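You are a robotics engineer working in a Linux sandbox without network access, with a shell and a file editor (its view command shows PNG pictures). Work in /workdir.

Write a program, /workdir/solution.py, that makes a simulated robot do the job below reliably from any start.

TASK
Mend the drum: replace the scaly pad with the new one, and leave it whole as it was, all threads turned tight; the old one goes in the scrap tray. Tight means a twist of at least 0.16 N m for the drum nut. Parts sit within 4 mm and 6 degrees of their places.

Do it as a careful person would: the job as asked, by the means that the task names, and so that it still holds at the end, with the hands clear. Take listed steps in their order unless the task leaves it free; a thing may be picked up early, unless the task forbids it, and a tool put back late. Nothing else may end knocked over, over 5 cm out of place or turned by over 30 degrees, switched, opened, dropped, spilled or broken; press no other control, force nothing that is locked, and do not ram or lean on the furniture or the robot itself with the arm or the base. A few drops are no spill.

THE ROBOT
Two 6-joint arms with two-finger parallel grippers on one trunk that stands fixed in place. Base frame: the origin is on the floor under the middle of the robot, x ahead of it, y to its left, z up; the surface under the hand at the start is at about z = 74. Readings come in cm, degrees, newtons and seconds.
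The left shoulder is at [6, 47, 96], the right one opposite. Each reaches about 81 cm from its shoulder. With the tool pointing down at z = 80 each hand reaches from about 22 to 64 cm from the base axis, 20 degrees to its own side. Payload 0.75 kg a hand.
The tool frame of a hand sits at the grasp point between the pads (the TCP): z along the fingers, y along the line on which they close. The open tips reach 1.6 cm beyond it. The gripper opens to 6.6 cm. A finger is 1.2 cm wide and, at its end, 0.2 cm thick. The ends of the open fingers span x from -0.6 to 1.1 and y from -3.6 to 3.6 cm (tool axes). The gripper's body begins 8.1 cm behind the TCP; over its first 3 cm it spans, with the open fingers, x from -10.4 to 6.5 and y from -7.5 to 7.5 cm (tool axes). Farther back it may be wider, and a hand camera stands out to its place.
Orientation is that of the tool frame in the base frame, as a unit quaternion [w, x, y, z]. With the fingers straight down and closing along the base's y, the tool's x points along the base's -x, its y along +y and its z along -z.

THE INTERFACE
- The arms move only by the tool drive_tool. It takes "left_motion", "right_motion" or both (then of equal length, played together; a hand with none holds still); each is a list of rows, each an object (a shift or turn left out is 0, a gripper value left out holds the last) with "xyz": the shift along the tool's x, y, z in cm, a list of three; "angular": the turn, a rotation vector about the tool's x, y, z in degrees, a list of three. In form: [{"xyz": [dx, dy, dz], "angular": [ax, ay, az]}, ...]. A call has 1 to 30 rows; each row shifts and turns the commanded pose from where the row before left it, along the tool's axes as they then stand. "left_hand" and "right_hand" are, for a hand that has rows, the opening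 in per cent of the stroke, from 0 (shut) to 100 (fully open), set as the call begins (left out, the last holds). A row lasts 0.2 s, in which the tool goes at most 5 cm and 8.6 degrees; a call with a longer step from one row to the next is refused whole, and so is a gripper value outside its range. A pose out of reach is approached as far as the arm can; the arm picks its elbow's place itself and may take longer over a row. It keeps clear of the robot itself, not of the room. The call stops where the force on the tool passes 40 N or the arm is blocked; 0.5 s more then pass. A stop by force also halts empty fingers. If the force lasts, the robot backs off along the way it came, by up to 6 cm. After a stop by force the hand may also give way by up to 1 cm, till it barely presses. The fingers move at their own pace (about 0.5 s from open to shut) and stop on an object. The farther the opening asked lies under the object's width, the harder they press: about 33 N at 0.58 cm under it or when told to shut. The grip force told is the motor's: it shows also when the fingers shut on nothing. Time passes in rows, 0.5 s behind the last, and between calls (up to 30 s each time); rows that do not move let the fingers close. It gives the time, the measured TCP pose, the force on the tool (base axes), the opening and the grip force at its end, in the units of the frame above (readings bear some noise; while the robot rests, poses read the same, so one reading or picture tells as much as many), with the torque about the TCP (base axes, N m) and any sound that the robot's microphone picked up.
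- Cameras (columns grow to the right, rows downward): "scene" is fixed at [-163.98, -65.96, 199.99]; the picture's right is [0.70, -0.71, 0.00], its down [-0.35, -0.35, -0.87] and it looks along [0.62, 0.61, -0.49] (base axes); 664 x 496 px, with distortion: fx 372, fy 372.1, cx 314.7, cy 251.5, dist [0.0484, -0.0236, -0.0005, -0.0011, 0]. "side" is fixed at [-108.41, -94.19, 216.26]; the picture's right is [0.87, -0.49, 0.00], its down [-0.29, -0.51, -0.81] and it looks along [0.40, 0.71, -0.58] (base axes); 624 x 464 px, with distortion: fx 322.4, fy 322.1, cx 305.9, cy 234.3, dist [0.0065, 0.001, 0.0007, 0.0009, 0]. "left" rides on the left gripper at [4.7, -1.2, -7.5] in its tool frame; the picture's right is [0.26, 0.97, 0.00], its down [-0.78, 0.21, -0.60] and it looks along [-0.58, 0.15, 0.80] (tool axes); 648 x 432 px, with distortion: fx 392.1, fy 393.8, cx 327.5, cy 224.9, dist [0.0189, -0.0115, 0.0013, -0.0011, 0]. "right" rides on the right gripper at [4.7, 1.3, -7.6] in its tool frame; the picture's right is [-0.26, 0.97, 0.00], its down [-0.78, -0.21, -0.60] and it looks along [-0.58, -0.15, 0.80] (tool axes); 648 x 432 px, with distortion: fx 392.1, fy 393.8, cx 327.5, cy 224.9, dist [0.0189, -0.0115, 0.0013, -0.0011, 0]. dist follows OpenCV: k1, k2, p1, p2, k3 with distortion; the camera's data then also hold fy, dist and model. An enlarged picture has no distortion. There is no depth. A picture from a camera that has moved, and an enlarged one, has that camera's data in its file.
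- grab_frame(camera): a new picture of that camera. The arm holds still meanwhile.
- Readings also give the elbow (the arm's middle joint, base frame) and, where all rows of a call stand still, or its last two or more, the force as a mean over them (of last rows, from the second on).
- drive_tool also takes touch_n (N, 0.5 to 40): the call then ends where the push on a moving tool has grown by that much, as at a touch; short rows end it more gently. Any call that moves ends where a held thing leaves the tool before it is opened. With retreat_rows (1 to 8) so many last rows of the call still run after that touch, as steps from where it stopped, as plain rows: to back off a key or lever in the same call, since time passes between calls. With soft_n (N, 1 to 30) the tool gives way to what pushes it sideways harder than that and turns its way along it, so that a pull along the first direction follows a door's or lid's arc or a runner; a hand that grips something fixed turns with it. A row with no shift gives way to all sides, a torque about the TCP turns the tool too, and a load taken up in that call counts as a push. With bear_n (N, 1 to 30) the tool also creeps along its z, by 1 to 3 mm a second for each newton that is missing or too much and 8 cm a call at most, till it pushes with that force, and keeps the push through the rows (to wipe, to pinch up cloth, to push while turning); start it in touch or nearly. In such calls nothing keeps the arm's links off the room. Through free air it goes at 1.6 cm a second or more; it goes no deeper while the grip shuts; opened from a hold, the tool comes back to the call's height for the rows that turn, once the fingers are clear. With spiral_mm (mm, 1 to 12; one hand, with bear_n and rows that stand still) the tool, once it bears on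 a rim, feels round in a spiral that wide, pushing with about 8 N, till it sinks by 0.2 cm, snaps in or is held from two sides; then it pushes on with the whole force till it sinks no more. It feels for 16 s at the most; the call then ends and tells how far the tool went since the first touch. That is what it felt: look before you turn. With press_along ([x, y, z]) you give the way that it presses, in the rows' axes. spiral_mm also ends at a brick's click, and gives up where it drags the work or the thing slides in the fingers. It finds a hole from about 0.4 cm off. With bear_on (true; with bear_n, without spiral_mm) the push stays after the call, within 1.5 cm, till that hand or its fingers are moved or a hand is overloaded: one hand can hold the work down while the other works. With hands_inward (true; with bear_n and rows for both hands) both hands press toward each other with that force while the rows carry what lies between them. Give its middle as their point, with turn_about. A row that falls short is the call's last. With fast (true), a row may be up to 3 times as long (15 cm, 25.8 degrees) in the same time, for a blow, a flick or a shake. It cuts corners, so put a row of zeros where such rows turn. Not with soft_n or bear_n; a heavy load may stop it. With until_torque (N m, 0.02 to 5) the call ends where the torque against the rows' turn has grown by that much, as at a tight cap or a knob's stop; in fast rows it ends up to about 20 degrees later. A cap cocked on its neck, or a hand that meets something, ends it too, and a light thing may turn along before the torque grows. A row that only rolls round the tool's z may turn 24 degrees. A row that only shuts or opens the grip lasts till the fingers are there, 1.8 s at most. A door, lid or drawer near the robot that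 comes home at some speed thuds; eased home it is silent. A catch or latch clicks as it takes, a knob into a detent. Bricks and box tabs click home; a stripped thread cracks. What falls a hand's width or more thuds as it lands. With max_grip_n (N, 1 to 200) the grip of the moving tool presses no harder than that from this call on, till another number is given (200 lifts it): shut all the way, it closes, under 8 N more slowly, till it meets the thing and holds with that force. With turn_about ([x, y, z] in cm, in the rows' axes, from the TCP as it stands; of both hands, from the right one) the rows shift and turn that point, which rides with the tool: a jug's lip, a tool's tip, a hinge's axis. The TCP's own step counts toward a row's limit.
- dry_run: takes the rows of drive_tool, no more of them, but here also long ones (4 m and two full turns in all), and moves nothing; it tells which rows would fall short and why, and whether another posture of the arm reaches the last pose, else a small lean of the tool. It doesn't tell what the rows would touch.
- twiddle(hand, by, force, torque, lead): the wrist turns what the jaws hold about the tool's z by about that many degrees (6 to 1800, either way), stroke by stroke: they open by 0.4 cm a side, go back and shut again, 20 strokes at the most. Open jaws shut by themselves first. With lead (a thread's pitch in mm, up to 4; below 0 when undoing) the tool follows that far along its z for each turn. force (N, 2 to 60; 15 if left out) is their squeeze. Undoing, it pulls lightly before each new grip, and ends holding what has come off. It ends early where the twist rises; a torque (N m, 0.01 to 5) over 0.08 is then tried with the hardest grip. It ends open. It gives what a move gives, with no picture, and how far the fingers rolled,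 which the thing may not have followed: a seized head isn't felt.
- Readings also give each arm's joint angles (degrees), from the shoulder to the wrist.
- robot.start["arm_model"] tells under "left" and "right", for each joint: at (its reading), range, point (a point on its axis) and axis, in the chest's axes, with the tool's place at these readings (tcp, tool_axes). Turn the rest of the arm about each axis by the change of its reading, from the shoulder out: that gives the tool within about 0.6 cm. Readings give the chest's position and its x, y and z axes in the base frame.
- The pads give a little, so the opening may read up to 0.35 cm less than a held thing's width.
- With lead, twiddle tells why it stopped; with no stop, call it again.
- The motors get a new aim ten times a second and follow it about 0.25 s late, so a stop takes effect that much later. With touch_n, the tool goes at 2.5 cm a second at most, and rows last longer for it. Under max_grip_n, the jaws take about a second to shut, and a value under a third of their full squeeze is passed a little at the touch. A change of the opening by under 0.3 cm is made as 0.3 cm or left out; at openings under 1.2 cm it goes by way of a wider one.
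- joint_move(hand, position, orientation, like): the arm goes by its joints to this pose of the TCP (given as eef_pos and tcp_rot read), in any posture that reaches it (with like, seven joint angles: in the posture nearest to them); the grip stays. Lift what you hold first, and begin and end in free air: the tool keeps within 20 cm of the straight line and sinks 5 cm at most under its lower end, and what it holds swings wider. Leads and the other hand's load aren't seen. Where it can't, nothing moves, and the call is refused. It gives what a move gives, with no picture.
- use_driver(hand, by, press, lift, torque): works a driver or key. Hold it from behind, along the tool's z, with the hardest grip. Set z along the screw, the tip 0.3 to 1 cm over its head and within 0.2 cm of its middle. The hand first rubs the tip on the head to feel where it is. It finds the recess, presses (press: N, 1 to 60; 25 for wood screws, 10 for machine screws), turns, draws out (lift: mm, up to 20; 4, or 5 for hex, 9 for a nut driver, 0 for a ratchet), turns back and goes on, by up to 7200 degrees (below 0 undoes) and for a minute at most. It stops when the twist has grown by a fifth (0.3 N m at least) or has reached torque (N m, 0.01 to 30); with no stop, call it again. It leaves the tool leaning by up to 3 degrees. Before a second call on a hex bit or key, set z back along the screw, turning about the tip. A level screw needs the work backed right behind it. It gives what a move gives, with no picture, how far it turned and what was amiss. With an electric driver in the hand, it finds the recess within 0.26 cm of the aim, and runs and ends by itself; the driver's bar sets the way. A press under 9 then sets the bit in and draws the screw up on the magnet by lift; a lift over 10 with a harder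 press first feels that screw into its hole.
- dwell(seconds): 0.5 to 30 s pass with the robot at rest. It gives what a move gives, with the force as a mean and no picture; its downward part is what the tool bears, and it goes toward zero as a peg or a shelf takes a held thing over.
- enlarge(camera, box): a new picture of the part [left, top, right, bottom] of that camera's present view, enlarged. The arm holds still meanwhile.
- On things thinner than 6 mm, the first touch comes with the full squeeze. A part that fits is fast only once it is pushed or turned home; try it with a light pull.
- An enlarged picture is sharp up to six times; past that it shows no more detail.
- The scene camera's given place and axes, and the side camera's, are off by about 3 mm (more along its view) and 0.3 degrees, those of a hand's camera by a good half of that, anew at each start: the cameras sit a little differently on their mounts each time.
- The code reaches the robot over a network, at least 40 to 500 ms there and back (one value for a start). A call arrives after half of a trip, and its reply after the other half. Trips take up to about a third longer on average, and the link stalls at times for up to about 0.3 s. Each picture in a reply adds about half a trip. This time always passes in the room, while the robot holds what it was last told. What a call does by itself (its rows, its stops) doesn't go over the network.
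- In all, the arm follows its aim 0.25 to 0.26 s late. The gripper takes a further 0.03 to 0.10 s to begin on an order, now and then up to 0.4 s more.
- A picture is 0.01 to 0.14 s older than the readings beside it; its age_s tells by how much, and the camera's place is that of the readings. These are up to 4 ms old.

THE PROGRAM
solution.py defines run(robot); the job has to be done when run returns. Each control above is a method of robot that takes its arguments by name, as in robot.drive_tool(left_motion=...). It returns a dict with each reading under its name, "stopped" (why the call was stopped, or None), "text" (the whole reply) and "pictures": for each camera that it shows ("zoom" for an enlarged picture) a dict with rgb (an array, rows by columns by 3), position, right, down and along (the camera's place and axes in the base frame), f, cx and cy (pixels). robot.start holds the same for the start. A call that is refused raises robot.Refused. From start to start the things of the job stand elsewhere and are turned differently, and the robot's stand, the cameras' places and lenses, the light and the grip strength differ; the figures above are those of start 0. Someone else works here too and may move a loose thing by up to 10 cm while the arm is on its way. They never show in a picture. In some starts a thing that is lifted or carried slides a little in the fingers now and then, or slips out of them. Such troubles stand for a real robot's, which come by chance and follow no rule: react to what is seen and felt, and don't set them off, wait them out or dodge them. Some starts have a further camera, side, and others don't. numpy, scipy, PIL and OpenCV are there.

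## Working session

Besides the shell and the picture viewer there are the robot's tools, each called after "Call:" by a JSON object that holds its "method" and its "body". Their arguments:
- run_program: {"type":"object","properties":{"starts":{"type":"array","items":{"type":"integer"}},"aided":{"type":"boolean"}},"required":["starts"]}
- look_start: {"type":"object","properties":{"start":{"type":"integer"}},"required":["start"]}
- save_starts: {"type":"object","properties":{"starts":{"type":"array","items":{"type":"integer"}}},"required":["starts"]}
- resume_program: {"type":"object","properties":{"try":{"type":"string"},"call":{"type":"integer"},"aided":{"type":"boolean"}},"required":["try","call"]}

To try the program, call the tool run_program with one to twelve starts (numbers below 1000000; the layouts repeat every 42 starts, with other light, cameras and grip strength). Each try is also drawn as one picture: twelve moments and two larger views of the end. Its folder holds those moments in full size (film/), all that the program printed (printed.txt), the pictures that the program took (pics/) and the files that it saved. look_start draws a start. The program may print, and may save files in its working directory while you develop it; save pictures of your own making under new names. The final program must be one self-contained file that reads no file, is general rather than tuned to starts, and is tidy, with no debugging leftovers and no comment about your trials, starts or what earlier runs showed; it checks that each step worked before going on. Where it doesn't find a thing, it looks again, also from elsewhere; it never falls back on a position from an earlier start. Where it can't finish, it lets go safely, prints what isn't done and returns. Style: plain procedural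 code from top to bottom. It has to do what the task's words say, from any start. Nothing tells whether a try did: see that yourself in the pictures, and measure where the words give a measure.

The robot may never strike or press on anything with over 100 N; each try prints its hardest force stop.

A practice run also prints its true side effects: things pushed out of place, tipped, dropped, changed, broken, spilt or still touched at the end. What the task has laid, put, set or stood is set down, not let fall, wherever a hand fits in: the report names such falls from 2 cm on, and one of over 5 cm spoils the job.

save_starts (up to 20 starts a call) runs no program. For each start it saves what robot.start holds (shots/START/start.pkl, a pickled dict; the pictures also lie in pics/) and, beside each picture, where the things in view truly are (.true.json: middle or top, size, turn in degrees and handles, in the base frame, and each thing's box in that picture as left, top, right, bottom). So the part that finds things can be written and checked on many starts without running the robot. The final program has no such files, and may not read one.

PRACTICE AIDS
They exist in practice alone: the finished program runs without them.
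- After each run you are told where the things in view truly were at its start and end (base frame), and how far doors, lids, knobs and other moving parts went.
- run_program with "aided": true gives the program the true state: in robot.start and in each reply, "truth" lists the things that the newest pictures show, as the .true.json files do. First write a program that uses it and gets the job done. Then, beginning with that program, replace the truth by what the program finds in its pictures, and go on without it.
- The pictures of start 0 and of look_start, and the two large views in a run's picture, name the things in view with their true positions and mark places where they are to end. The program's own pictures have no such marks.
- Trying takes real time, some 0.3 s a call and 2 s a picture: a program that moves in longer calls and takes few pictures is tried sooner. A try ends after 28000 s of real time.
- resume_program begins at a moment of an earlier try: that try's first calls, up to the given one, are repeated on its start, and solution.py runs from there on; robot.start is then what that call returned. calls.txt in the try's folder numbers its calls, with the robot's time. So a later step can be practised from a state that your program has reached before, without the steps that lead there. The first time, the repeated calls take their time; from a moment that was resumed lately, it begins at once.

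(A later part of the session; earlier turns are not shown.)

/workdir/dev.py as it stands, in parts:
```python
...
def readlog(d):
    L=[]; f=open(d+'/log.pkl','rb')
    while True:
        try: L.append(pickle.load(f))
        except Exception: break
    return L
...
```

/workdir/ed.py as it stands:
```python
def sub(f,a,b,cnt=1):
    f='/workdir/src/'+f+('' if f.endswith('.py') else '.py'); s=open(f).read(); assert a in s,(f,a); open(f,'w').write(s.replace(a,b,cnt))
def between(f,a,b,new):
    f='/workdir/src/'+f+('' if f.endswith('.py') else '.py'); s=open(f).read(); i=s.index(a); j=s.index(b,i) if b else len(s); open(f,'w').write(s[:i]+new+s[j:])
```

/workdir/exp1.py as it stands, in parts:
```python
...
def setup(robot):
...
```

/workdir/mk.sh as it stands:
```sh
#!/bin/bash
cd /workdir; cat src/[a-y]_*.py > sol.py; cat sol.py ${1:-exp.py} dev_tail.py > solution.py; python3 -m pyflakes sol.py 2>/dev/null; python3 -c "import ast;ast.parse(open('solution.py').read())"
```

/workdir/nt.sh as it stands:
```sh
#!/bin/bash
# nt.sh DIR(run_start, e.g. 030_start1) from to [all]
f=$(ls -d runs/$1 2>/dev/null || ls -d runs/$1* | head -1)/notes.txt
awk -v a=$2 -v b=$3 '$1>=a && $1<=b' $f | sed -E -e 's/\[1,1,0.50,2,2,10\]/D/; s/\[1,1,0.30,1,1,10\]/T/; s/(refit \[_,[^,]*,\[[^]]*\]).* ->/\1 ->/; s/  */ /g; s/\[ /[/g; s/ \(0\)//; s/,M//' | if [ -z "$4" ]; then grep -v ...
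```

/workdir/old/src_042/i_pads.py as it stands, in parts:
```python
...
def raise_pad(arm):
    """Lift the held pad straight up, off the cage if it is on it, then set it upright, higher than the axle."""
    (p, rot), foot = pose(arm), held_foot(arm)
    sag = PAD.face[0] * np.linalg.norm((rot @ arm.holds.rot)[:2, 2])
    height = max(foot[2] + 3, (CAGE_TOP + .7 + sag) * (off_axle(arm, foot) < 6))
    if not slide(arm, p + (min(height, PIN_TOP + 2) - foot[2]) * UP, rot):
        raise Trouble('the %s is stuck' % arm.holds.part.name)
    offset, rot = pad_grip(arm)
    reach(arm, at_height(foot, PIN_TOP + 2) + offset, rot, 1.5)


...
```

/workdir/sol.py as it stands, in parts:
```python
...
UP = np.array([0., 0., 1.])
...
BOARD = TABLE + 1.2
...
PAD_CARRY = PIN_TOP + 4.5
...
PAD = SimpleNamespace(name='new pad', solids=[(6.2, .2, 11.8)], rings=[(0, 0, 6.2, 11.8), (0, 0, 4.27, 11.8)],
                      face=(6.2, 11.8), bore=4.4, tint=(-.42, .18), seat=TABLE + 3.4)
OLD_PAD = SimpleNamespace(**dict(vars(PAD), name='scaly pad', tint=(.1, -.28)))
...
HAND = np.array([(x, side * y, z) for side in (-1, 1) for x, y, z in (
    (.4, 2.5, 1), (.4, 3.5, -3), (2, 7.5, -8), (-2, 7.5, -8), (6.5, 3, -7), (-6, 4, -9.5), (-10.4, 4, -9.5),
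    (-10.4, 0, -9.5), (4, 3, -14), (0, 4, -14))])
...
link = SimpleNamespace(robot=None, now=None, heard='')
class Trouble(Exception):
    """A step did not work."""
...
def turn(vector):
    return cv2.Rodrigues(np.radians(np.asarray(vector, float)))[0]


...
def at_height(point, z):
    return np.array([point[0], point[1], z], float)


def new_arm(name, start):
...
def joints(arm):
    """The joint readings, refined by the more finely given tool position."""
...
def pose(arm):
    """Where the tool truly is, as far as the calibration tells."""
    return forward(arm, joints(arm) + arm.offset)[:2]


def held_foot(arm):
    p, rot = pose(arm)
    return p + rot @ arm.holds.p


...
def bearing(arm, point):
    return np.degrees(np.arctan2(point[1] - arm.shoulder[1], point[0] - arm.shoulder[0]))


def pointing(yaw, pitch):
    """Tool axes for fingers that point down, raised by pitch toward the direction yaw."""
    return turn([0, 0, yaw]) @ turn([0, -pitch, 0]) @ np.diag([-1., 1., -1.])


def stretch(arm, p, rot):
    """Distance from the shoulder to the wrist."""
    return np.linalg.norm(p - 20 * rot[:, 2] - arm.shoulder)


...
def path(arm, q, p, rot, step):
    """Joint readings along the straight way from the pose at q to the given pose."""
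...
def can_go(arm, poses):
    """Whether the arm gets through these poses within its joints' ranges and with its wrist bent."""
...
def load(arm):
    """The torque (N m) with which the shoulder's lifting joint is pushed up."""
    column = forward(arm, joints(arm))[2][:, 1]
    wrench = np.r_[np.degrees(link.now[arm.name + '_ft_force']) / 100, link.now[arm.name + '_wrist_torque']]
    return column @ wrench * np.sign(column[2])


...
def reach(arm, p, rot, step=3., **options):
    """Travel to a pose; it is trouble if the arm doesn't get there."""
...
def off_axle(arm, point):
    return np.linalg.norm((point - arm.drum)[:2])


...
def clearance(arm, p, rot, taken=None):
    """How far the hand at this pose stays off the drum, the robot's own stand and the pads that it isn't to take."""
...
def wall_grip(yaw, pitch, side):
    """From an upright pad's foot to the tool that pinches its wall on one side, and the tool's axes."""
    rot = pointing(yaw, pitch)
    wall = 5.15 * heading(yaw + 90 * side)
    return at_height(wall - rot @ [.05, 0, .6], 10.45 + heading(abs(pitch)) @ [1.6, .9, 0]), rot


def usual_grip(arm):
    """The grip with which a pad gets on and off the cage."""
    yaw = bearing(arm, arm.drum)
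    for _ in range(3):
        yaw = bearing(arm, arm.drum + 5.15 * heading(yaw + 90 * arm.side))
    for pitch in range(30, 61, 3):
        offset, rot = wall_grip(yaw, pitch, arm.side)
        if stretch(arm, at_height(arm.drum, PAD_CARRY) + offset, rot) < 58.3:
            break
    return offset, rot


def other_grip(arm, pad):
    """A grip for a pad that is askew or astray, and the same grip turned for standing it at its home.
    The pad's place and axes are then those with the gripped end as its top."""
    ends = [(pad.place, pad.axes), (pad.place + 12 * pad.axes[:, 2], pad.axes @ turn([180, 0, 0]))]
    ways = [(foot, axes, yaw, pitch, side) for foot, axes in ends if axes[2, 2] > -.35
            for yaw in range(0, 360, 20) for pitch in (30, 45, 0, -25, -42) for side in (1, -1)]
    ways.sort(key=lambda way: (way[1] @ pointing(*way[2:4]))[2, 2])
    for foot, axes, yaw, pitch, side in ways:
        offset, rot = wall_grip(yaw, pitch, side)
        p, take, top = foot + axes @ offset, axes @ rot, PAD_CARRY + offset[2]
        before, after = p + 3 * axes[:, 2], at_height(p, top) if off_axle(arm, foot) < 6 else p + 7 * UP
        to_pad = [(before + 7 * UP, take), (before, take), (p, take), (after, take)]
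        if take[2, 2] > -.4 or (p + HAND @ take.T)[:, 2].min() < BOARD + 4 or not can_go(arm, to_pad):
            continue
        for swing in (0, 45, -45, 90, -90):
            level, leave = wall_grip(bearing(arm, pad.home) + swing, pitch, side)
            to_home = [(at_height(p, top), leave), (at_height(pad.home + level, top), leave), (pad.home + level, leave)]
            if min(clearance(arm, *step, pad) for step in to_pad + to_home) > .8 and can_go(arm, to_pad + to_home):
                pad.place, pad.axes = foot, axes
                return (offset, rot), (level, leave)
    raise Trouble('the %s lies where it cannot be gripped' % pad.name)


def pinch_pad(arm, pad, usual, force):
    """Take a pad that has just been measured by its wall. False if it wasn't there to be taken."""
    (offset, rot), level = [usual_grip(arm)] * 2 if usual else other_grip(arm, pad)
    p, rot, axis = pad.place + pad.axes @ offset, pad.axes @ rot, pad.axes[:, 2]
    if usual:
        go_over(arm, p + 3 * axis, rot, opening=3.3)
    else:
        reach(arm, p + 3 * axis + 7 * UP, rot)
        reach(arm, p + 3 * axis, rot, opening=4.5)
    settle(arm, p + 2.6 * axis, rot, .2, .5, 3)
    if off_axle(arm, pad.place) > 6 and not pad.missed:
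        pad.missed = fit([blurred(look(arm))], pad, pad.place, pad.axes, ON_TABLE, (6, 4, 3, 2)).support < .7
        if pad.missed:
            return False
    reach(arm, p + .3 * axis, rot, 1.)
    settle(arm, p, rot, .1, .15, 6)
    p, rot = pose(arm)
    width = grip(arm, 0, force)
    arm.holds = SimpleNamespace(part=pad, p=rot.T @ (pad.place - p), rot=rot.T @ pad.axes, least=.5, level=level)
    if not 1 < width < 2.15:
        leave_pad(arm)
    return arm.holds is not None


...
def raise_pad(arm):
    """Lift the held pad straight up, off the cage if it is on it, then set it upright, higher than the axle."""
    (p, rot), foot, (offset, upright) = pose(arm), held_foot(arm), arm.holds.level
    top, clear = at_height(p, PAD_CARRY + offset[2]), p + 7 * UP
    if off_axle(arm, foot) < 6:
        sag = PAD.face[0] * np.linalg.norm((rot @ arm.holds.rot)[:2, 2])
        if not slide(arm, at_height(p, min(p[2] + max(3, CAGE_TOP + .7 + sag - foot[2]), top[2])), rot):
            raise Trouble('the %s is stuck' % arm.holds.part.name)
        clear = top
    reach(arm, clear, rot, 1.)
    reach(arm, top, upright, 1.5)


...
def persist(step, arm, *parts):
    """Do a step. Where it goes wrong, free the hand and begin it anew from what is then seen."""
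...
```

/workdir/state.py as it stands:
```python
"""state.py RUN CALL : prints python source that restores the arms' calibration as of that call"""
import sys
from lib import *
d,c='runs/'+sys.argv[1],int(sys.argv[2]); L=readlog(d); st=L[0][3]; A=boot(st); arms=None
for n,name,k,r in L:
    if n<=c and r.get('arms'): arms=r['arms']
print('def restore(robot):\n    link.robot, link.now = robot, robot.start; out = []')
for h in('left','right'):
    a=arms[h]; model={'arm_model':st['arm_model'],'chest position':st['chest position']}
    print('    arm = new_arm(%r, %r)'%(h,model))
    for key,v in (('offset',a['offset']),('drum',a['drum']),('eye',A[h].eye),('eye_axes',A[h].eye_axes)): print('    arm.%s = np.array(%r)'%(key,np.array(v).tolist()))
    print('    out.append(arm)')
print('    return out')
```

```bash
cd /workdir; ./nt.sh 047_start54 343 400 all | grep -v "refit\| travel .*True\| settle .*True" | head -40; for s in 35 36 10 51; do echo == $s; grep "locate_pad\|other_grip" runs/047_start$s/notes.txt | tail -4 | cut -c1-200; done; cat mkexp.py; cat exp_tools.py | head -50
```

```text
 344 570.2 !! ['heard: thud']
 345 576.5 INJECT old
 346 577.5 x travel Trouble('the scaly pad slipped out of the fingers')
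 346 577.5 x stand_pad Trouble('the scaly pad slipped out of the fingers')
 346 577.5 x scrap_pad Trouble('the scaly pad slipped out of the fingers')
 346 577.5 > free_hand [right]
 347 578.5 free_hand -> None (1) 
 347 578.5 > scrap_pad [right]
 347 578.5 > see_pad [right,scaly pad]
 349 580.8 locate_pad [_,scaly pad] -> <[43.62 -23.67 75.33] t[-0.4 0.1] seen 1.00 sup 0.94> scaly pad [43.3, -23.4, 81.6] t0
 351 585.0 locate_pad [_,scaly pad] -> <[43.34 -23.78 75.44] t[0. 0.1] seen 1.00 sup 0.92> scaly pad [43.3, -23.4, 81.6] t0
 351 585.0 see_pad -> None (4) 
 351 585.0 > find_tray [right]
 357 590.8 find_tray -> None (6) 
 357 590.8 > pinch_pad [right,scaly pad,True,10]
 361 596.6 pinch_pad -> False (4) 
 361 596.6 > see_pad [right,scaly pad]
 364 601.1 locate_pad [_,scaly pad] -> <[43.41 -23.69 75.38] t[-0. 0.2] seen 1.00 sup 0.89> scaly pad [43.3, -23.4, 81.6] t0
 364 601.1 see_pad -> None (3) 
 364 601.1 > find_tray [right]
 370 607.1 find_tray -> None (6) 
 370 607.1 > pinch_pad [right,scaly pad,True,10]
 376 617.9 grip [right,0,10] -> 1.77 (1) 8.60
 376 617.9 pinch_pad -> True (6) 
 376 617.9 > raise_pad [right]
 378 623.7 raise_pad -> None (2) 
 378 623.7 > stand_pad [right]
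 392 644.2 dive [right,2.50] -> False (9) [44.65 -26.12 87.58] load 2.7
 394 646.6 ease [right] -> None (2) [44.66 -26.13 87.58] load 0.3
 395 648.2 grip [right,3.30] -> 3.25 (1) 0.20
 397 651.7 stand_pad -> None (19) 
 397 651.7 > see_pad [right,scaly pad]
 400 654.7 locate_pad [_,scaly pad] -> <[41.32 -22.45 75.42] t[0. -0.2] seen 1.00 sup 0.90> scaly pad [41.2, -22.3, 81.6] t0
 400 654.7 see_pad -> None (3) 
 400 654.7 scrap_pad -> None (53) 
== 35
 355  667.0   x other_grip Trouble('the scaly pad lies where it cannot be gripped')
 359  673.6   locate_pad [_,scaly pad] -> <[56.74  3.89 80.09] t[  3.8 -57.2] seen 1.00 sup 0.81> (0) scaly pad [58.0, -2.2, 80.1] t90
 361  680.4   > other_grip [right,scaly pad]
 361  680.4   x other_grip Trouble('the scaly pad lies where it cannot be gripped')
== 36
 335  478.0   x other_grip Trouble('the scaly pad lies where it cannot be gripped')
 339  482.7   locate_pad [_,scaly pad] -> <[55.35  1.65 80.1 ] t[ 17.5 -54.6] seen 1.00 sup 0.81> (0) scaly pad [57.2, -4.0, 80.1] t90
 341  485.6   > other_grip [right,scaly pad]
 341  485.6   x other_grip Trouble('the scaly pad lies where it cannot be gripped')
== 10
 321  479.2   x other_grip Trouble('the scaly pad lies where it cannot be gripped')
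 325  486.6   locate_pad [_,scaly pad] -> <[57.86  2.54 80.1 ] t[-30.5 -47.6] seen 1.00 sup 0.85> (0) scaly pad [54.8, -2.6, 81.0] t99
 327  489.0   > other_grip [right,scaly pad]
 327  489.0   x other_grip Trouble('the scaly pad lies where it cannot be gripped')
== 51
 381  638.1   locate_pad [_,scaly pad] -> None (0) scaly pad [24.7, -11.9, 81.3] t90
 383  643.1   locate_pad [_,scaly pad] -> <[ 23.46 -17.76  81.52] t[14.  55.5] seen 1.00 sup 0.87> (0) scaly pad [24.7, -11.9, 81.3] t90
 385  646.2   > other_grip [right,scaly pad]
 385  646.2   x other_grip Trouble('the scaly pad lies where it cannot be gripped')
"""mkexp.py RUN CALL body.py : experiment that restores arms and parts as of that call"""
import sys,subprocess
from lib import *
run,c,body=sys.argv[1],int(sys.argv[2]),sys.argv[3]
src=subprocess.run(['python3','state.py',run,str(c)],capture_output=True,text=True).stdout
L=readlog('runs/'+run); T={}; first={}
for n,name,k,r in L:
    if n<=c:
        for t in r.get('truth') or []:
            if 'centre' in t: T[t['name']]=t; first.setdefault(t['name'],t)
ax=first['scaly pad']['centre']
s='def setup(robot):\n    left, right = restore(robot); left.mate, right.mate = right, left\n    worker = min((left, right), key=lambda arm: np.linalg.norm(arm.drum - arm.shoulder))\n'
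for v,p in (('WHEEL',WHEEL),('COLLAR',COLLAR),('NUT',NUT),('BUSH',BUSH),('PAD',PAD),('OLD_PAD',OLD_PAD)):
    t=T.get(p.name); pl=[t['centre'][0],t['centre'][1],t['foot_top_z'][0]] if t else [ax[0],ax[1],p.seat]
    s+='    %s.place = %s.home = np.array(%r, float); %s.fallen = %s.missed = False; %s.axes = UPRIGHT\n'%(v,v,pl,v,v,v)
s+='    return left, right, worker\n'
open('exp1.py','w').write(open('exp_tools.py').read()+src+s+open(body).read()); print(s)
print(subprocess.run(['./mk.sh','exp1.py'],capture_output=True,text=True))
TRACE_ENTER = ['calibrate', 'choose_places', 'seek', 'find_tray', 'nut_rise', 'see_on_axle', 'pinch', 'lift_off', 'set_down', 'pick_up', 'thread_on', 'put_on', 'hold_down', 'pull_bush', 'unscrew', 'tighten', 'press_home', 'pinch_pad', 'scrap_pad', 'fit_pad', 'hover', 'turn_tight', 'let_go', 'slide', 'park', 'mount', 'free_hand', 'hunt', 'examine', 'rescue', 'see_pad', 'raise_pad', 'stand_pad', 'slip_on', 'other_grip']
```

```bash
cd /workdir; cat > tmp/padtr.py <<'E'
import sys, pickle
d,name,a,b=sys.argv[1],sys.argv[2],int(sys.argv[3]),int(sys.argv[4])
f=open('runs/'+d+'/log.pkl','rb')
h='right' if name.startswith('scaly') else 'left'
if len(sys.argv)>5: h=sys.argv[5]
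while True:
    try: n,nm,k,r=pickle.load(f)
    except EOFError: break
    if a<=n<=b and h+'_opening' in r:
        t=[t for t in r.get('truth') or [] if t['name']==name]
        print(n,r['clock'],r['where'][-2:],r[h+'_eef_pos'],r[h+'_opening'],r[h+'_grip_force'],t and (t[0]['centre'],t[0]['tilt']),[l for l in r['text'].split('\n') if l.startswith('heard')])
E
python3 tmp/padtr.py 047_start54 'scaly pad' 340 398;  python3 tmp/padtr.py 045_start33 'scaly pad' 310 352
```

```text
340 565.4 ['slide', 'travel'] [44.72, 1.32, 100.91] 1.74 8.7 ([41.3, 4.7, 94.3], 1) []
341 569.2 ['raise_pad', 'travel'] [44.54, 0.79, 113.17] 1.35 8.0 ([41.6, 4.6, 106.4], 6) []
342 570.2 ['raise_pad', 'travel'] [44.7, 1.09, 112.83] 1.3 7.7 ([41.8, 4.8, 106.0], 6) []
343 573.5 ['stand_pad', 'travel'] [44.58, -22.08, 112.62] 1.22 8.3 ([41.9, -18.2, 106.3], 7) []
344 574.7 ['stand_pad', 'travel'] [44.52, -25.82, 112.75] 3.61 0.0 ([43.3, -23.4, 81.6], 0) ['heard: thud']
345 576.5 ['stand_pad', 'travel'] [44.45, -25.81, 112.71] 0.0 25.0 ([43.3, -23.4, 81.6], 0) []
346 577.5 ['stand_pad', 'travel'] [44.44, -25.82, 112.7] 0.0 24.9 ([43.3, -23.4, 81.6], 0) []
347 578.5 ['free_hand', 'travel'] [44.43, -25.83, 112.69] 0.0 24.7 ([43.3, -23.4, 81.6], 0) []
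348 580.8 ['see_pad', 'travel'] [31.69, -25.57, 115.26] 6.6 0.0 ([43.3, -23.4, 81.6], 0) []
350 585.0 ['see_pad', 'travel'] [33.83, -26.78, 112.69] 6.6 0.0 ([43.3, -23.4, 81.6], 0) []
352 587.0 ['find_tray', 'travel'] [32.07, -24.96, 109.07] 6.6 0.0 ([43.3, -23.4, 81.6], 0) []
354 588.7 ['find_tray', 'travel'] [31.66, -30.48, 109.24] 6.6 0.0 ([43.3, -23.4, 81.6], 0) []
356 590.8 ['find_tray', 'travel'] [32.61, -19.14, 108.82] 6.6 0.1 ([43.3, -23.4, 81.6], 0) []
358 593.5 ['pinch_pad', 'travel'] [46.91, -27.07, 102.03] 6.6 0.0 ([43.3, -23.4, 81.6], 0) []
359 595.2 ['pinch_pad', 'travel'] [47.01, -26.77, 91.12] 3.3 0.2 ([43.3, -23.4, 81.6], 0) []
360 596.6 ['pinch_pad', 'settle'] [46.96, -26.96, 90.51] 3.3 0.1 ([43.3, -23.4, 81.6], 0) []
362 598.7 ['see_pad', 'travel'] [47.13, -27.16, 102.61] 3.3 0.0 ([43.3, -23.4, 81.6], 0) []
363 601.1 ['see_pad', 'travel'] [33.82, -26.78, 112.53] 6.6 0.0 ([43.3, -23.4, 81.6], 0) []
365 603.1 ['find_tray', 'travel'] [31.96, -25.01, 109.11] 6.6 0.1 ([43.3, -23.4, 81.6], 0) []
367 604.9 ['find_tray', 'travel'] [31.74, -30.77, 109.32] 6.6 0.2 ([43.3, -23.4, 81.6], 0) []
369 607.1 ['find_tray', 'travel'] [32.52, -19.18, 108.63] 6.6 0.1 ([43.3, -23.4, 81.6], 0) []
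371 609.8 ['pinch_pad', 'travel'] [47.05, -27.02, 102.17] 6.6 0.1 ([43.3, -23.4, 81.6], 0) []
372 611.5 ['pinch_pad', 'travel'] [46.91, -26.7, 90.94] 3.3 0.1 ([43.3, -23.4, 81.6], 0) []
373 612.9 ['pinch_pad', 'settle'] [47.24, -26.78, 90.51] 3.3 0.1 ([43.3, -23.4, 81.6], 0) []
374 614.3 ['pinch_pad', 'travel'] [47.15, -26.82, 88.09] 3.3 0.0 ([43.3, -23.4, 81.6], 0) []
375 615.5 ['pinch_pad', 'settle'] [47.13, -26.86, 87.95] 3.3 0.1 ([43.3, -23.4, 81.6], 0) []
376 617.9 ['pinch_pad', 'grip'] [46.96, -26.86, 87.73] 1.77 8.6 ([43.5, -23.6, 81.7], 1) []
377 620.4 ['raise_pad', 'travel'] [47.04, -27.0, 94.94] 1.38 7.6 ([43.8, -23.5, 88.8], 1) []
378 623.7 ['raise_pad', 'travel'] [46.81, -27.05, 112.38] 1.17 9.3 ([43.5, -23.1, 106.2], 2) []
379 624.9 ['stand_pad', 'travel'] [44.9, -25.95, 112.64] 1.17 9.3 ([41.5, -22.1, 106.5], 2) []
380 627.9 ['stand_pad', 'travel'] [44.85, -25.17, 92.57] 1.17 8.7 ([41.6, -21.7, 86.3], 2) []
381 629.9 ['stand_pad', 'settle'] [44.76, -25.61, 89.64] 1.17 8.6 ([41.5, -22.3, 83.3], 1) []
382 631.4 ['stand_pad', 'settle'] [45.13, -25.98, 89.37] 1.17 7.9 ([41.9, -22.6, 83.1], 1) []
383 632.8 ['stand_pad', 'settle'] [44.88, -25.65, 89.32] 1.17 8.3 ([41.6, -22.3, 83.0], 1) []
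384 634.1 ['stand_pad', 'dive'] [44.85, -25.66, 89.17] 1.17 8.3 ([41.6, -22.4, 82.9], 1) []
385 635.4 ['stand_pad', 'dive'] [44.84, -25.63, 88.99] 1.17 8.4 ([41.6, -22.3, 82.7], 1) []
386 636.7 ['stand_pad', 'dive'] [44.78, -25.59, 88.75] 1.17 8.0 ([41.5, -22.3, 82.5], 1) []
387 638.0 ['stand_pad', 'dive'] [44.66, -25.71, 88.4] 1.17 8.5 ([41.3, -22.5, 82.1], 1) []
388 639.3 ['stand_pad', 'dive'] [44.64, -25.66, 88.21] 1.17 8.0 ([41.2, -22.5, 82.0], 1) []
389 640.5 ['stand_pad', 'dive'] [44.61, -25.66, 87.97] 1.14 7.8 ([41.2, -22.4, 81.7], 1) []
390 641.7 ['stand_pad', 'dive'] [44.6, -25.66, 87.95] 1.17 8.4 ([41.2, -22.4, 81.7], 1) []
391 643.0 ['stand_pad', 'dive'] [44.61, -25.73, 87.84] 1.17 8.7 ([41.2, -22.4, 81.7], 1) []
392 644.2 ['stand_pad', 'dive'] [44.64, -25.68, 87.81] 1.17 8.6 ([41.2, -22.4, 81.7], 1) []
393 645.4 ['stand_pad', 'ease'] [44.65, -25.69, 87.81] 1.17 8.6 ([41.2, -22.4, 81.7], 1) []
394 646.6 ['stand_pad', 'ease'] [44.64, -25.69, 87.81] 1.17 8.1 ([41.2, -22.3, 81.7], 1) []
395 648.2 ['stand_pad', 'grip'] [44.64, -25.6, 87.86] 3.25 0.2 ([41.2, -22.3, 81.6], 0) []
396 650.2 ['stand_pad', 'travel'] [43.87, -26.46, 92.44] 3.25 0.1 ([41.2, -22.3, 81.6], 0) []
397 651.7 ['stand_pad', 'travel'] [43.36, -27.79, 99.81] 3.25 0.1 ([41.2, -22.3, 81.6], 0) []
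398 652.7 ['see_pad', 'travel'] [43.22, -27.96, 102.19] 3.25 0.1 ([41.2, -22.3, 81.6], 0) []
310 512.0 ['raise_pad', 'travel'] [37.63, -14.2, 112.72] 0.81 24.6 ([38.8, -7.8, 107.5], 20) []
311 514.6 ['raise_pad', 'travel'] [37.53, -14.35, 112.42] 0.81 24.2 ([35.4, -8.9, 106.5], 4) []
312 517.5 ['stand_pad', 'travel'] [38.34, -33.85, 112.13] 0.81 24.6 ([36.6, -28.5, 106.6], 5) []
313 518.8 ['stand_pad', 'travel'] [38.37, -37.67, 112.07] 3.62 0.1 ([36.9, -28.9, 81.6], 0) ['heard: thud']
314 520.6 ['stand_pad', 'travel'] [38.22, -37.71, 111.99] 0.0 25.1 ([36.8, -29.4, 81.6], 0) []
315 521.6 ['stand_pad', 'travel'] [38.22, -37.71, 111.99] 0.0 25.6 ([36.8, -29.4, 81.6], 0) []
316 522.6 ['free_hand', 'travel'] [38.21, -37.72, 111.98] 0.0 24.8 ([36.8, -29.4, 81.6], 0) []
317 524.5 ['see_pad', 'travel'] [26.57, -34.79, 115.24] 6.59 0.1 ([36.8, -29.4, 81.6], 0) []
319 529.2 ['see_pad', 'travel'] [26.97, -32.88, 112.65] 6.59 0.0 ([36.8, -29.4, 81.6], 0) []
321 531.3 ['find_tray', 'travel'] [26.41, -34.14, 109.41] 6.59 0.0 ([36.8, -29.4, 81.6], 0) []
323 533.8 ['pinch_pad', 'travel'] [40.26, -33.18, 101.3] 6.59 0.1 ([36.8, -29.4, 81.6], 0) []
324 535.4 ['pinch_pad', 'travel'] [40.55, -32.76, 90.66] 3.29 0.0 ([36.8, -29.4, 81.6], 0) []
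325 536.9 ['pinch_pad', 'settle'] [40.33, -32.54, 90.18] 3.29 0.1 ([36.8, -29.4, 81.6], 0) []
326 538.2 ['pinch_pad', 'settle'] [40.25, -32.95, 90.05] 3.29 0.1 ([36.8, -29.4, 81.6], 0) []
328 540.2 ['pinch_pad', 'travel'] [40.22, -32.51, 88.01] 3.29 0.3 ([36.8, -29.4, 81.6], 0) []
329 541.6 ['pinch_pad', 'settle'] [40.36, -32.68, 87.59] 3.29 0.1 ([36.8, -29.4, 81.6], 0) []
330 544.0 ['pinch_pad', 'grip'] [40.15, -32.67, 87.36] 1.76 9.2 ([36.8, -29.4, 81.6], 0) []
331 545.5 ['slide', 'travel'] [40.41, -32.74, 88.76] 1.54 7.3 ([36.9, -29.7, 82.9], 1) []
332 546.9 ['slide', 'settle'] [40.16, -32.68, 88.19] 1.35 8.1 ([36.7, -29.6, 82.4], 1) []
333 548.9 ['slide', 'travel'] [40.25, -32.75, 89.63] 1.16 8.8 ([36.9, -29.6, 83.7], 2) []
334 550.1 ['slide', 'travel'] [40.15, -32.82, 90.26] 1.08 12.4 ([36.9, -29.6, 84.4], 1) []
335 554.1 ['raise_pad', 'travel'] [40.34, -33.52, 111.62] 1.0 10.1 ([36.8, -29.7, 105.9], 1) []
336 555.3 ['raise_pad', 'travel'] [40.15, -33.32, 112.37] 1.0 10.5 ([36.7, -29.4, 106.6], 2) []
337 556.6 ['stand_pad', 'travel'] [40.23, -36.44, 112.09] 1.03 10.7 ([36.9, -32.5, 106.4], 2) []
338 559.7 ['stand_pad', 'travel'] [39.89, -35.59, 91.83] 1.03 10.7 ([36.5, -32.3, 86.0], 1) []
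339 561.8 ['stand_pad', 'settle'] [39.91, -35.76, 89.3] 1.0 9.9 ([36.6, -32.6, 83.4], 1) []
340 563.0 ['stand_pad', 'settle'] [40.07, -35.79, 88.92] 1.0 10.6 ([36.9, -32.7, 83.0], 2) []
341 564.2 ['stand_pad', 'dive'] [40.02, -35.71, 88.65] 1.0 9.5 ([36.8, -32.6, 82.7], 1) []
342 565.4 ['stand_pad', 'dive'] [40.04, -35.69, 88.58] 1.03 10.0 ([36.7, -32.5, 82.7], 1) []
343 566.7 ['stand_pad', 'dive'] [39.87, -35.72, 88.32] 1.03 10.9 ([36.5, -32.6, 82.5], 1) []
344 567.9 ['stand_pad', 'dive'] [39.78, -35.74, 87.99] 1.03 10.4 ([36.3, -32.7, 82.1], 1) []
345 569.1 ['stand_pad', 'dive'] [39.79, -35.74, 87.97] 1.0 9.9 ([36.3, -32.7, 82.1], 1) []
346 570.3 ['stand_pad', 'dive'] [39.72, -35.71, 87.72] 1.0 9.8 ([36.3, -32.6, 81.9], 1) []
347 571.5 ['stand_pad', 'dive'] [39.66, -35.78, 87.53] 1.0 10.0 ([36.2, -32.7, 81.7], 1) []
348 572.8 ['stand_pad', 'dive'] [39.67, -35.78, 87.51] 1.0 10.3 ([36.2, -32.7, 81.7], 1) []
349 574.0 ['stand_pad', 'dive'] [39.74, -35.86, 87.48] 1.03 10.7 ([36.3, -32.7, 81.7], 1) []
350 575.2 ['stand_pad', 'dive'] [39.79, -35.9, 87.46] 1.0 9.9 ([36.3, -32.7, 81.7], 1) []
351 576.4 ['stand_pad', 'ease'] [39.67, -35.92, 87.42] 1.0 9.8 ([36.2, -32.7, 81.7], 1) []
352 578.0 ['stand_pad', 'grip'] [39.72, -35.92, 87.42] 3.32 0.0 ([36.2, -32.6, 81.6], 0) []
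```

```bash
cd /workdir; cat > tmp/og.py <<'E'
import sys; sys.path.insert(0,'.')
from lib import *
from collections import Counter
def state(run,c):
    L=readlog('runs/'+run); link.now=L[0][3]; A={h:new_arm(h,link.now) for h in ('left','right')}; T={}
    for n,name,k,r in L:
        if n>c: break
        if 'left_eef_pos' in r: link.now=r
        for t in r.get('truth') or []: T[t['name']]=t
        for h,d in r.get('arms',{}).items(): A[h].offset=d['offset']; A[h].drum=d['drum']
    return A,T
for run,c,foot,t in (('047_start35',361,[56.74,3.89,80.09],[3.8,-57.2]),('047_start36',341,[55.35,1.65,80.1],[17.5,-54.6]),('047_start10',327,[57.86,2.54,80.1],[-30.5,-47.6]),('047_start51',385,[23.46,-17.76,81.52],[14,55.5])):
    A,T=state(run,c); arm=A['right']; a=np.radians(t); a=np.r_[a,np.sqrt(max(0,1-a@a))]; a/=np.linalg.norm(a)
    ax=Rotation.align_vectors([a],[UP])[0].as_matrix()
    pad=OLD_PAD; pad.place=np.array(foot); pad.axes=ax; pad.home=at_height(arm.drum+[-.5,-26.5,0],75.6); PAD.place=at_height(T['new pad']['centre'],75.2)
    ends = [(pad.place, pad.axes), (pad.place + 12 * pad.axes[:, 2], pad.axes @ turn([180, 0, 0]))]
    ways = [(foot, axes, yaw, pitch, side) for foot, axes in ends if axes[2, 2] > -.35 for yaw in range(0, 360, 20) for pitch in (30, 45, 0, -25, -42) for side in (1, -1)]
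    C=Counter()
    for foot, axes, yaw, pitch, side in ways:
        offset, rot = wall_grip(yaw, pitch, side)
        p, take, top = foot + axes @ offset, axes @ rot, PAD_CARRY + offset[2]
        before, after = p + 3 * axes[:, 2], at_height(p, top) if off_axle(arm, foot) < 6 else p + 7 * UP
        to_pad = [(before + 7 * UP, take), (before, take), (p, take), (after, take)]
        if take[2,2]>-.4: C['flat']+=1; continue
        if (p + HAND @ take.T)[:, 2].min() < BOARD + 4: C['low']+=1; continue
        st=[round(stretch(arm,*s)) for s in to_pad]
        if not all(24<s<57.5 for s in st): C['stretch']+=1; continue
        if not can_go(arm,to_pad): C['joints']+=1; continue
        cl=min(clearance(arm,*s,pad) for s in to_pad)
        res=[]
        for swing in (0, 45, -45, 90, -90):
            level, leave = wall_grip(bearing(arm, pad.home) + swing, pitch, side)
            to_home = [(at_height(p, top), leave), (at_height(pad.home + level, top), leave), (pad.home + level, leave)]
            res.append((round(stretch(arm,*to_home[0])),round(min(clearance(arm,*s,pad) for s in to_home),1),can_go(arm,to_pad+to_home)))
        print('  ',p,yaw,pitch,side,st,'cl %.1f'%cl,res)
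    print(run,C)
E
python3 tmp/og.py
```

```text
   [52.67 -8.65 81.74] 80 -42 1 [55, 55, 56, 56] cl 15.4 [(80, np.float64(3.3), False), (76, np.float64(3.2), False), (78, np.float64(7.3), False), (68, np.float64(-0.9), False), (70, np.float64(14.2), False)]
   [61.97 -8.03 82.76] 120 -42 -1 [56, 55, 56, 57] cl 17.2 [(87, np.float64(12.9), False), (83, np.float64(5.0), False), (85, np.float64(15.3), False), (74, np.float64(3.7), False), (78, np.float64(10.0), False)]
   [60.79 -8.11 84.11] 140 -42 -1 [51, 51, 52, 52] cl 14.7 [(86, np.float64(12.9), False), (82, np.float64(5.0), False), (84, np.float64(15.3), False), (73, np.float64(3.7), False), (77, np.float64(10.0), False)]
   [52.65 -8.63 81.7 ] 260 45 -1 [56, 55, 57, 57] cl 15.0 [(55, np.float64(8.1), False), (61, np.float64(13.5), False), (59, np.float64(5.4), False), (70, np.float64(13.7), False), (68, np.float64(2.6), False)]
   [61.99 -8.01 82.71] 300 45 1 [56, 55, 56, 57] cl 19.3 [(62, np.float64(2.6), False), (68, np.float64(3.2), False), (65, np.float64(5.4), False), (78, np.float64(10.2), False), (74, np.float64(5.7), False)]
   [60.83 -8.08 84.08] 320 45 1 [51, 50, 52, 52] cl 17.2 [(61, np.float64(2.6), False), (67, np.float64(3.2), False), (64, np.float64(5.4), False), (77, np.float64(10.2), False), (73, np.float64(5.7), False)]
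047_start35 Counter({'flat': 292, 'low': 46, 'stretch': 16})
   [61.79 -9.12 84.41] 340 45 1 [54, 54, 54, 54] cl 12.9 [(61, np.float64(3.5), False), (66, np.float64(2.7), False), (66, np.float64(5.4), False), (75, np.float64(8.5), False), (76, np.float64(6.3), False)]
047_start36 Counter({'flat': 288, 'low': 48, 'stretch': 22, 'joints': 1})
   [49.72 -5.7  86.6 ] 0 -42 1 [50, 49, 52, 52] cl 3.6 [(80, np.float64(5.1), False), (78, np.float64(4.7), False), (76, np.float64(8.9), False), (71, np.float64(5.7), False), (67, np.float64(15.3), False)]
   [48.32 -5.09 85.41] 20 -25 1 [43, 42, 45, 46] cl 1.9 [(76, np.float64(5.4), False), (75, np.float64(5.5), False), (73, np.float64(7.8), False), (71, np.float64(6.1), False), (68, np.float64(13.2), False)]
   [48.43 -5.09 85.52] 20 -42 1 [48, 47, 50, 51] cl 2.0 [(79, np.float64(5.1), False), (78, np.float64(4.7), False), (75, np.float64(8.9), False), (71, np.float64(5.7), False), (67, np.float64(15.3), False)]
   [47.42 -4.81 83.89] 40 -25 1 [42, 41, 44, 44] cl 1.1 [(76, np.float64(5.4), False), (75, np.float64(5.5), False), (73, np.float64(7.8), False), (70, np.float64(6.1), False), (68, np.float64(13.2), False)]
   [47.49 -4.78 84.02] 40 -42 1 [47, 45, 48, 49] cl 1.2 [(79, np.float64(5.1), False), (77, np.float64(4.7), False), (75, np.float64(8.9), False), (70, np.float64(5.7), False), (66, np.float64(15.3), False)]
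   [ 55.49 -10.51  80.99] 40 -42 -1 [50, 49, 52, 52] cl 9.6 [(81, np.float64(13.8), False), (78, np.float64(5.8), False), (78, np.float64(16.6), False), (70, np.float64(2.5), False), (70, np.float64(13.7), False)]
   [46.98 -4.87 82.16] 60 -25 1 [40, 40, 43, 43] cl 1.2 [(75, np.float64(5.4), False), (74, np.float64(5.5), False), (73, np.float64(7.8), False), (70, np.float64(6.1), False), (67, np.float64(13.2), False)]
   [ 55.69 -10.36  82.63] 60 -25 -1 [44, 44, 47, 47] cl 8.8 [(78, np.float64(14.6), False), (76, np.float64(6.5), False), (76, np.float64(16.8), False), (71, np.float64(3.5), False), (71, np.float64(12.3), False)]
   [47.01 -4.82 82.29] 60 -42 1 [45, 44, 47, 47] cl 1.3 [(79, np.float64(5.1), False), (77, np.float64(4.7), False), (74, np.float64(8.9), False), (70, np.float64(5.7), False), (66, np.float64(15.3), False)]
   [ 55.72 -10.3   82.76] 60 -42 -1 [48, 47, 50, 51] cl 7.4 [(81, np.float64(13.8), False), (79, np.float64(5.8), False), (78, np.float64(16.6), False), (71, np.float64(2.5), False), (70, np.float64(13.7), False)]
   [55.41 -9.78 84.45] 80 -42 -1 [47, 46, 48, 49] cl 5.8 [(81, np.float64(13.8), False), (79, np.float64(5.8), False), (78, np.float64(16.3), False), (71, np.float64(2.5), False), (70, np.float64(13.7), False)]
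   [54.62 -8.99 85.85] 100 -42 -1 [45, 44, 47, 47] cl 3.0 [(81, np.float64(13.8), False), (79, np.float64(5.8), False), (78, np.float64(16.3), False), (71, np.float64(2.5), False), (70, np.float64(13.7), False)]
   [53.43 -8.04 86.8 ] 120 -42 -1 [43, 42, 45, 46] cl 1.1 [(81, np.float64(13.8), False), (79, np.float64(5.8), False), (77, np.float64(16.3), False), (71, np.float64(2.5), False), (69, np.float64(13.7), False)]
   [48.41 -5.06 85.47] 200 45 -1 [49, 48, 51, 52] cl 2.1 [(55, np.float64(12.0), False), (58, np.float64(15.7), False), (61, np.float64(7.2), False), (66, np.float64(15.1), False), (70, np.float64(6.9), False)]
   [47.4  -4.81 83.85] 220 30 -1 [43, 42, 45, 45] cl 1.1 [(60, np.float64(14.0), False), (61, np.float64(15.7), False), (64, np.float64(9.6), False), (67, np.float64(12.7), False), (70, np.float64(7.7), False)]
   [ 55.49 -10.48  80.94] 220 45 1 [51, 50, 53, 53] cl 9.5 [(56, np.float64(6.1), False), (60, np.float64(7.8), False), (61, np.float64(6.6), False), (70, np.float64(13.9), False), (70, np.float64(6.3), False)]
   [47.48 -4.76 83.97] 220 45 -1 [48, 46, 49, 50] cl 1.1 [(55, np.float64(12.0), False), (57, np.float64(15.7), False), (61, np.float64(7.2), False), (66, np.float64(15.1), False), (70, np.float64(6.9), False)]
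   [ 55.69 -10.37  82.59] 240 30 1 [45, 45, 47, 48] cl 8.4 [(62, np.float64(8.5), False), (64, np.float64(8.0), False), (65, np.float64(6.7), False), (71, np.float64(11.8), False), (71, np.float64(7.2), False)]
   [46.98 -4.88 82.12] 240 30 -1 [41, 41, 44, 44] cl 0.9 [(59, np.float64(14.0), False), (61, np.float64(15.7), False), (63, np.float64(9.6), False), (67, np.float64(12.7), False), (70, np.float64(7.7), False)]
   [ 55.73 -10.29  82.7 ] 240 45 1 [49, 48, 51, 52] cl 7.2 [(57, np.float64(6.1), False), (61, np.float64(7.8), False), (61, np.float64(6.6), False), (70, np.float64(13.9), False), (71, np.float64(6.3), False)]
   [47.02 -4.8  82.24] 240 45 -1 [46, 45, 47, 48] cl 1.0 [(54, np.float64(12.0), False), (57, np.float64(15.7), False), (60, np.float64(7.2), False), (65, np.float64(15.1), False), (70, np.float64(6.9), False)]
   [55.44 -9.77 84.4 ] 260 45 1 [47, 46, 49, 50] cl 5.4 [(57, np.float64(6.1), False), (61, np.float64(7.8), False), (61, np.float64(6.6), False), (70, np.float64(13.9), False), (71, np.float64(6.3), False)]
047_start10 Counter({'flat': 294, 'low': 32, 'joints': 9, 'stretch': 3})
047_start51 Counter({'flat': 296, 'stretch': 34, 'low': 30})
```

```bash
cd /workdir; cat >> tmp/og.py <<'E'
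print(arm.limits)
A,T=state('047_start10',327); arm=A['right']; a=np.radians([-30.5,-47.6]); a=np.r_[a,np.sqrt(max(0,1-a@a))]; axes=Rotation.align_vectors([a],[UP])[0].as_matrix(); foot=np.array([57.86,2.54,80.1]); pad.home=at_height(arm.drum+[-.5,-26.5,0],75.6)
for yaw,pitch,side in ((220,45,1),(240,45,-1),(200,45,-1)):
    offset, rot = wall_grip(yaw, pitch, side)
    p, take, top = foot + axes @ offset, axes @ rot, PAD_CARRY + offset[2]
    before, after = p + 3 * axes[:, 2], p + 7 * UP
    level, leave = wall_grip(bearing(arm, pad.home), pitch, side)
    q=joints(arm); print(q)
    for P,R in [(before + 7 * UP, take), (before, take), (p, take), (after, take),(at_height(p, top), leave), (at_height(pad.home + level, top), leave), (pad.home + level, leave)]:
        way=np.array(path(arm,q,P,R,3.)); q=way[-1]; print('   ',q.round(),way.min(0).round(),way.max(0).round())
E
python3 tmp/og.py | tail -32
```

```text
047_start10 Counter({'flat': 294, 'low': 32, 'joints': 9, 'stretch': 3})
047_start51 Counter({'flat': 296, 'stretch': 34, 'low': 30})
[[-175.  175.]
 [-104.   70.]
 [   2.  178.]
 [-175.  175.]
 [-105.  126.]
 [-175.  175.]]
[40.67 -0.64 85.5  -0.7  99.82  4.6 ]
    [ 26.  37.  78.  41.  47. 133.] [24.  2. 76.  1. 47. 10.] [ 39.  37.  84.  41. 100. 133.]
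    [ 26.  44.  80.  47.  41. 124.] [ 26.  39.  79.  43.  41. 124.] [ 26.  44.  80.  47.  45. 130.]
    [ 28.  49.  71.  44.  43. 130.] [ 27.  46.  71.  44.  42. 127.] [ 28.  49.  75.  46.  43. 130.]
    [ 28.  42.  69.  38.  49. 138.] [ 28.  42.  69.  38.  45. 132.] [ 28.  46.  70.  42.  49. 138.]
    [37. 25. 55. -2. 56.  2.] [28. 25. 50. -4. 51.  2.] [ 37.  42.  67.  35.  67. 135.]
    [ 46. -14. 104. -11.  46.  14.] [ 38. -14.  65. -11.  46.   3.] [ 46.  18. 104.  -3.  52.  14.]
    [  46.    7.  133. -124.    9.  131.] [  46.  -13.  109. -124.    8.   16.] [ 46.   7. 133. -12.  41. 131.]
[40.67 -0.64 85.5  -0.7  99.82  4.6 ]
    [ 43.  25.  94.  14.  27. 153.] [34.  1. 85.  2. 27. 10.] [ 43.  25.  96.  27.  98. 153.]
    [ 43.  33.  97.  23.  17. 144.] [ 43.  28.  95.  16.  17. 144.] [ 43.  33.  97.  23.  23. 151.]
    [ 44.  38.  89.  17.  20. 150.] [ 44.  38.  89.  17.  20. 150.] [ 44.  38.  89.  17.  20. 150.]
    [ 44.  31.  86.  12.  29. 156.] [ 44.  31.  86.  12.  23. 152.] [ 44.  35.  88.  15.  29. 156.]
    [ 49.  19.  64. -13.  54.  17.] [ 44.  19.  64. -14.  31.  17.] [ 49.  30.  85.   9.  54. 152.]
    [ 25. -14. 104.   9.  46. -14.] [ 25. -14.  72. -12.  45. -14.] [ 47.  14. 104.   9.  52.  15.]
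    [  25.    7.  133.  122.    9. -131.] [  25.  -13.  109.   10.    8. -131.] [ 25.   7. 133. 122.  41. -16.]
[40.67 -0.64 85.5  -0.7  99.82  4.6 ]
    [ 31.  32.  82.  53.  54. 143.] [27.  2. 69.  1. 54. 10.] [ 40.  32.  83.  53. 105. 143.]
    [ 31.  38.  86.  60.  49. 132.] [ 31.  33.  84.  55.  49. 132.] [ 31.  38.  86.  60.  52. 139.]
    [ 32.  43.  77.  57.  50. 137.] [ 32.  41.  77.  57.  49. 135.] [ 32.  43.  81.  59.  50. 137.]
    [ 32.  37.  74.  51.  55. 147.] [ 32.  37.  74.  51.  51. 141.] [ 32.  41.  76.  55.  55. 147.]
    [ 48.  20.  61. -12.  55.  15.] [ 32.  15.  61. -12.  20. -14.] [ 48.  36.  92.  69.  55. 172.]
    [ 25. -14. 104.   9.  46. -14.] [ 25. -14.  69. -10.  45. -14.] [ 46.  15. 104.   9.  52.  13.]
    [  25.    7.  133.  122.    9. -131.] [  25.  -13.  109.   10.    8. -131.] [ 25.   7. 133. 122.  41. -16.]
```

```bash
cd /workdir; python3 - <<'E'
from ed import *
f='i_pads'
between(f,"def other_grip","def pinch_pad",'''def other_grip(arm, pad):
    """A grip for a pad that is askew or astray, the tool's axes once the pad is upright, and the same grip
    turned for standing it at its home. The pad's place and axes are then those with the gripped end as its top."""
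    ends = [(pad.place, pad.axes), (pad.place + 12 * pad.axes[:, 2], pad.axes @ turn([180, 0, 0]))]
    ways = [(foot, axes, yaw, pitch, side) for foot, axes in ends if axes[2, 2] > -.35
            for yaw in range(0, 360, 20) for pitch in (30, 45, 58, 0, -25, -42) for side in (1, -1)]
    ways.sort(key=lambda way: (way[1] @ pointing(*way[2:4]))[2, 2])
    for foot, axes, yaw, pitch, side in ways:
        offset, rot = wall_grip(yaw, pitch, side)
        p, take, top = foot + axes @ offset, axes @ rot, PAD_CARRY + offset[2]
        before, after = p + 3 * axes[:, 2], at_height(p, top) if off_axle(arm, foot) < 6 else p + 7 * UP
        to_pad = [(before + 7 * UP, take), (before, take), (p, take), (after, take)]
        if take[2, 2] > -.4 or (p + HAND @ take.T)[:, 2].min() < BOARD + 4 or not can_go(arm, to_pad):
            continue
        for swing in (0, 45, -45, 90, -90):
            level, leave = wall_grip(bearing(arm, pad.home) + swing, pitch, side)
            for upright in (leave, pointing(bearing(arm, p), pitch)):
                route = to_pad + [(at_height(p, top), upright), (at_height(pad.home + level, top), leave), (pad.home + level, leave)]
                if min(clearance(arm, *step, pad) for step in route) > .8 and can_go(arm, route):
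                    pad.place, pad.axes = foot, axes
                    return (offset, rot), upright, (level, leave)
    raise Trouble('the %s lies where it cannot be gripped' % pad.name)


''')
sub(f,"""    (offset, rot), level = [usual_grip(arm)] * 2 if usual else other_grip(arm, pad)
""","""    (offset, rot), upright, level = usual_grip(arm) if usual else other_grip(arm, pad)
""")
sub(f,"""            break
    return offset, rot
""","""            break
    return (offset, rot), rot, (offset, rot)
""")
sub(f,'''"""The grip with which a pad gets on and off the cage."""''','''"""The grip with which a pad gets on and off the cage, given as other_grip() gives one."""''')
sub(f,"least=.5, level=level)","least=.5, upright=upright, level=level)")
sub(f,"""    (p, rot), foot, (offset, upright) = pose(arm), held_foot(arm), arm.holds.level
    top, clear = at_height(p, PAD_CARRY + offset[2]), p + 7 * UP
""","""    (p, rot), foot = pose(arm), held_foot(arm)
    top, clear = at_height(p, PAD_CARRY + arm.holds.level[0][2]), p + 7 * UP
""")
sub(f,"reach(arm, top, upright, 1.5)","reach(arm, top, arm.holds.upright, 1.5)")
E
cat > b3.py <<'E'
def experiment(robot):
    left, right, worker = setup(robot)
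    OLD_PAD.home = at_height(right.drum + [-.5, -26.5, 0], 75.6); OLD_PAD.fallen = True; OLD_PAD.place = at_height(right.drum + [0, -8, 0], PAD_CARRY)
    persist(scrap_pad, right)
E
python3 mkexp.py 047_start10 303 b3.py | tail -3;  ./nt.sh 047_start10 298 310
```

```text
    return left, right, worker

CompletedProcess(args=['./mk.sh', 'exp1.py'], returncode=0, stdout='', stderr='')
 298 442.0 raise_pad -> None (11) 
 300 442.0 !! ['heard: thud']
 301 447.3 INJECT old
 302 448.2 x travel Trouble('the scaly pad slipped out of the fingers')
 302 448.2 x stand_pad Trouble('the scaly pad slipped out of the fingers')
 302 448.2 x scrap_pad Trouble('the scaly pad slipped out of the fingers')
 303 449.1 free_hand -> None (1) 
 305 451.3 locate_pad [_,scaly pad] -> <[57.76 2.73 80.24] t[-30.6 -47.6] seen 1.00 sup 0.72> scaly pad [54.8, -2.6, 81.0] t99
 307 457.0 locate_pad [_,scaly pad] -> <[57.81 2.53 80.07] t[-30.5 -47.6] seen 1.00 sup 0.84> scaly pad [54.8, -2.6, 81.0] t99
 307 457.0 see_pad -> None (4) 
 309 459.5 find_tray -> None (2) 
 309 459.5 x other_grip Trouble('the scaly pad lies where it cannot be gripped')
 309 459.5 x pinch_pad Trouble('the scaly pad lies where it cannot be gripped')
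 309 459.5 x scrap_pad Trouble('the scaly pad lies where it cannot be gripped')
```

Call:
{"method": "resume_program", "body": {"try": "047_start10", "call": 303, "aided": true}}

```text
start 10: the program ran to its end; ended at 532 s after 38 calls; force stops 0; side effects: none; picture: runs/048_start10/film.png
truly, at the start (base frame, cm): new pad middle [38.6, 21.9, 81.2], turned 40.0 degrees; end wheel middle [41.5, 4.0, 90.0], turned -90.0 degrees; scaly pad middle [41.5, 4.0, 83.4], turned -90.0 degrees; scrap top [41.0, -22.5, 75.6], turned -90.0 degrees; drum cage middle [41.5, 4.0, 85.5], turned -90.0 degrees; drum kit board middle [37.0, 4.0, 75.5], turned -90.0 degrees; scrap tray middle [41.0, -22.5, 76.9], turned -90.0 degrees
truly, at the end (base frame, cm): new pad middle [38.6, 21.9, 81.2], turned 40.0 degrees; end wheel middle [49.5, 57.6, 75.4], turned -22.0 degrees; scaly pad middle [41.1, -22.5, 81.6], turned 139.0 degrees; scrap top [41.0, -22.5, 75.6], turned -90.0 degrees; scrap tray middle [41.0, -22.5, 76.9], turned -90.0 degrees; drum cage middle [41.5, 4.0, 85.5], turned -90.0 degrees
calls 38 clock 531.5 cpu 23
```

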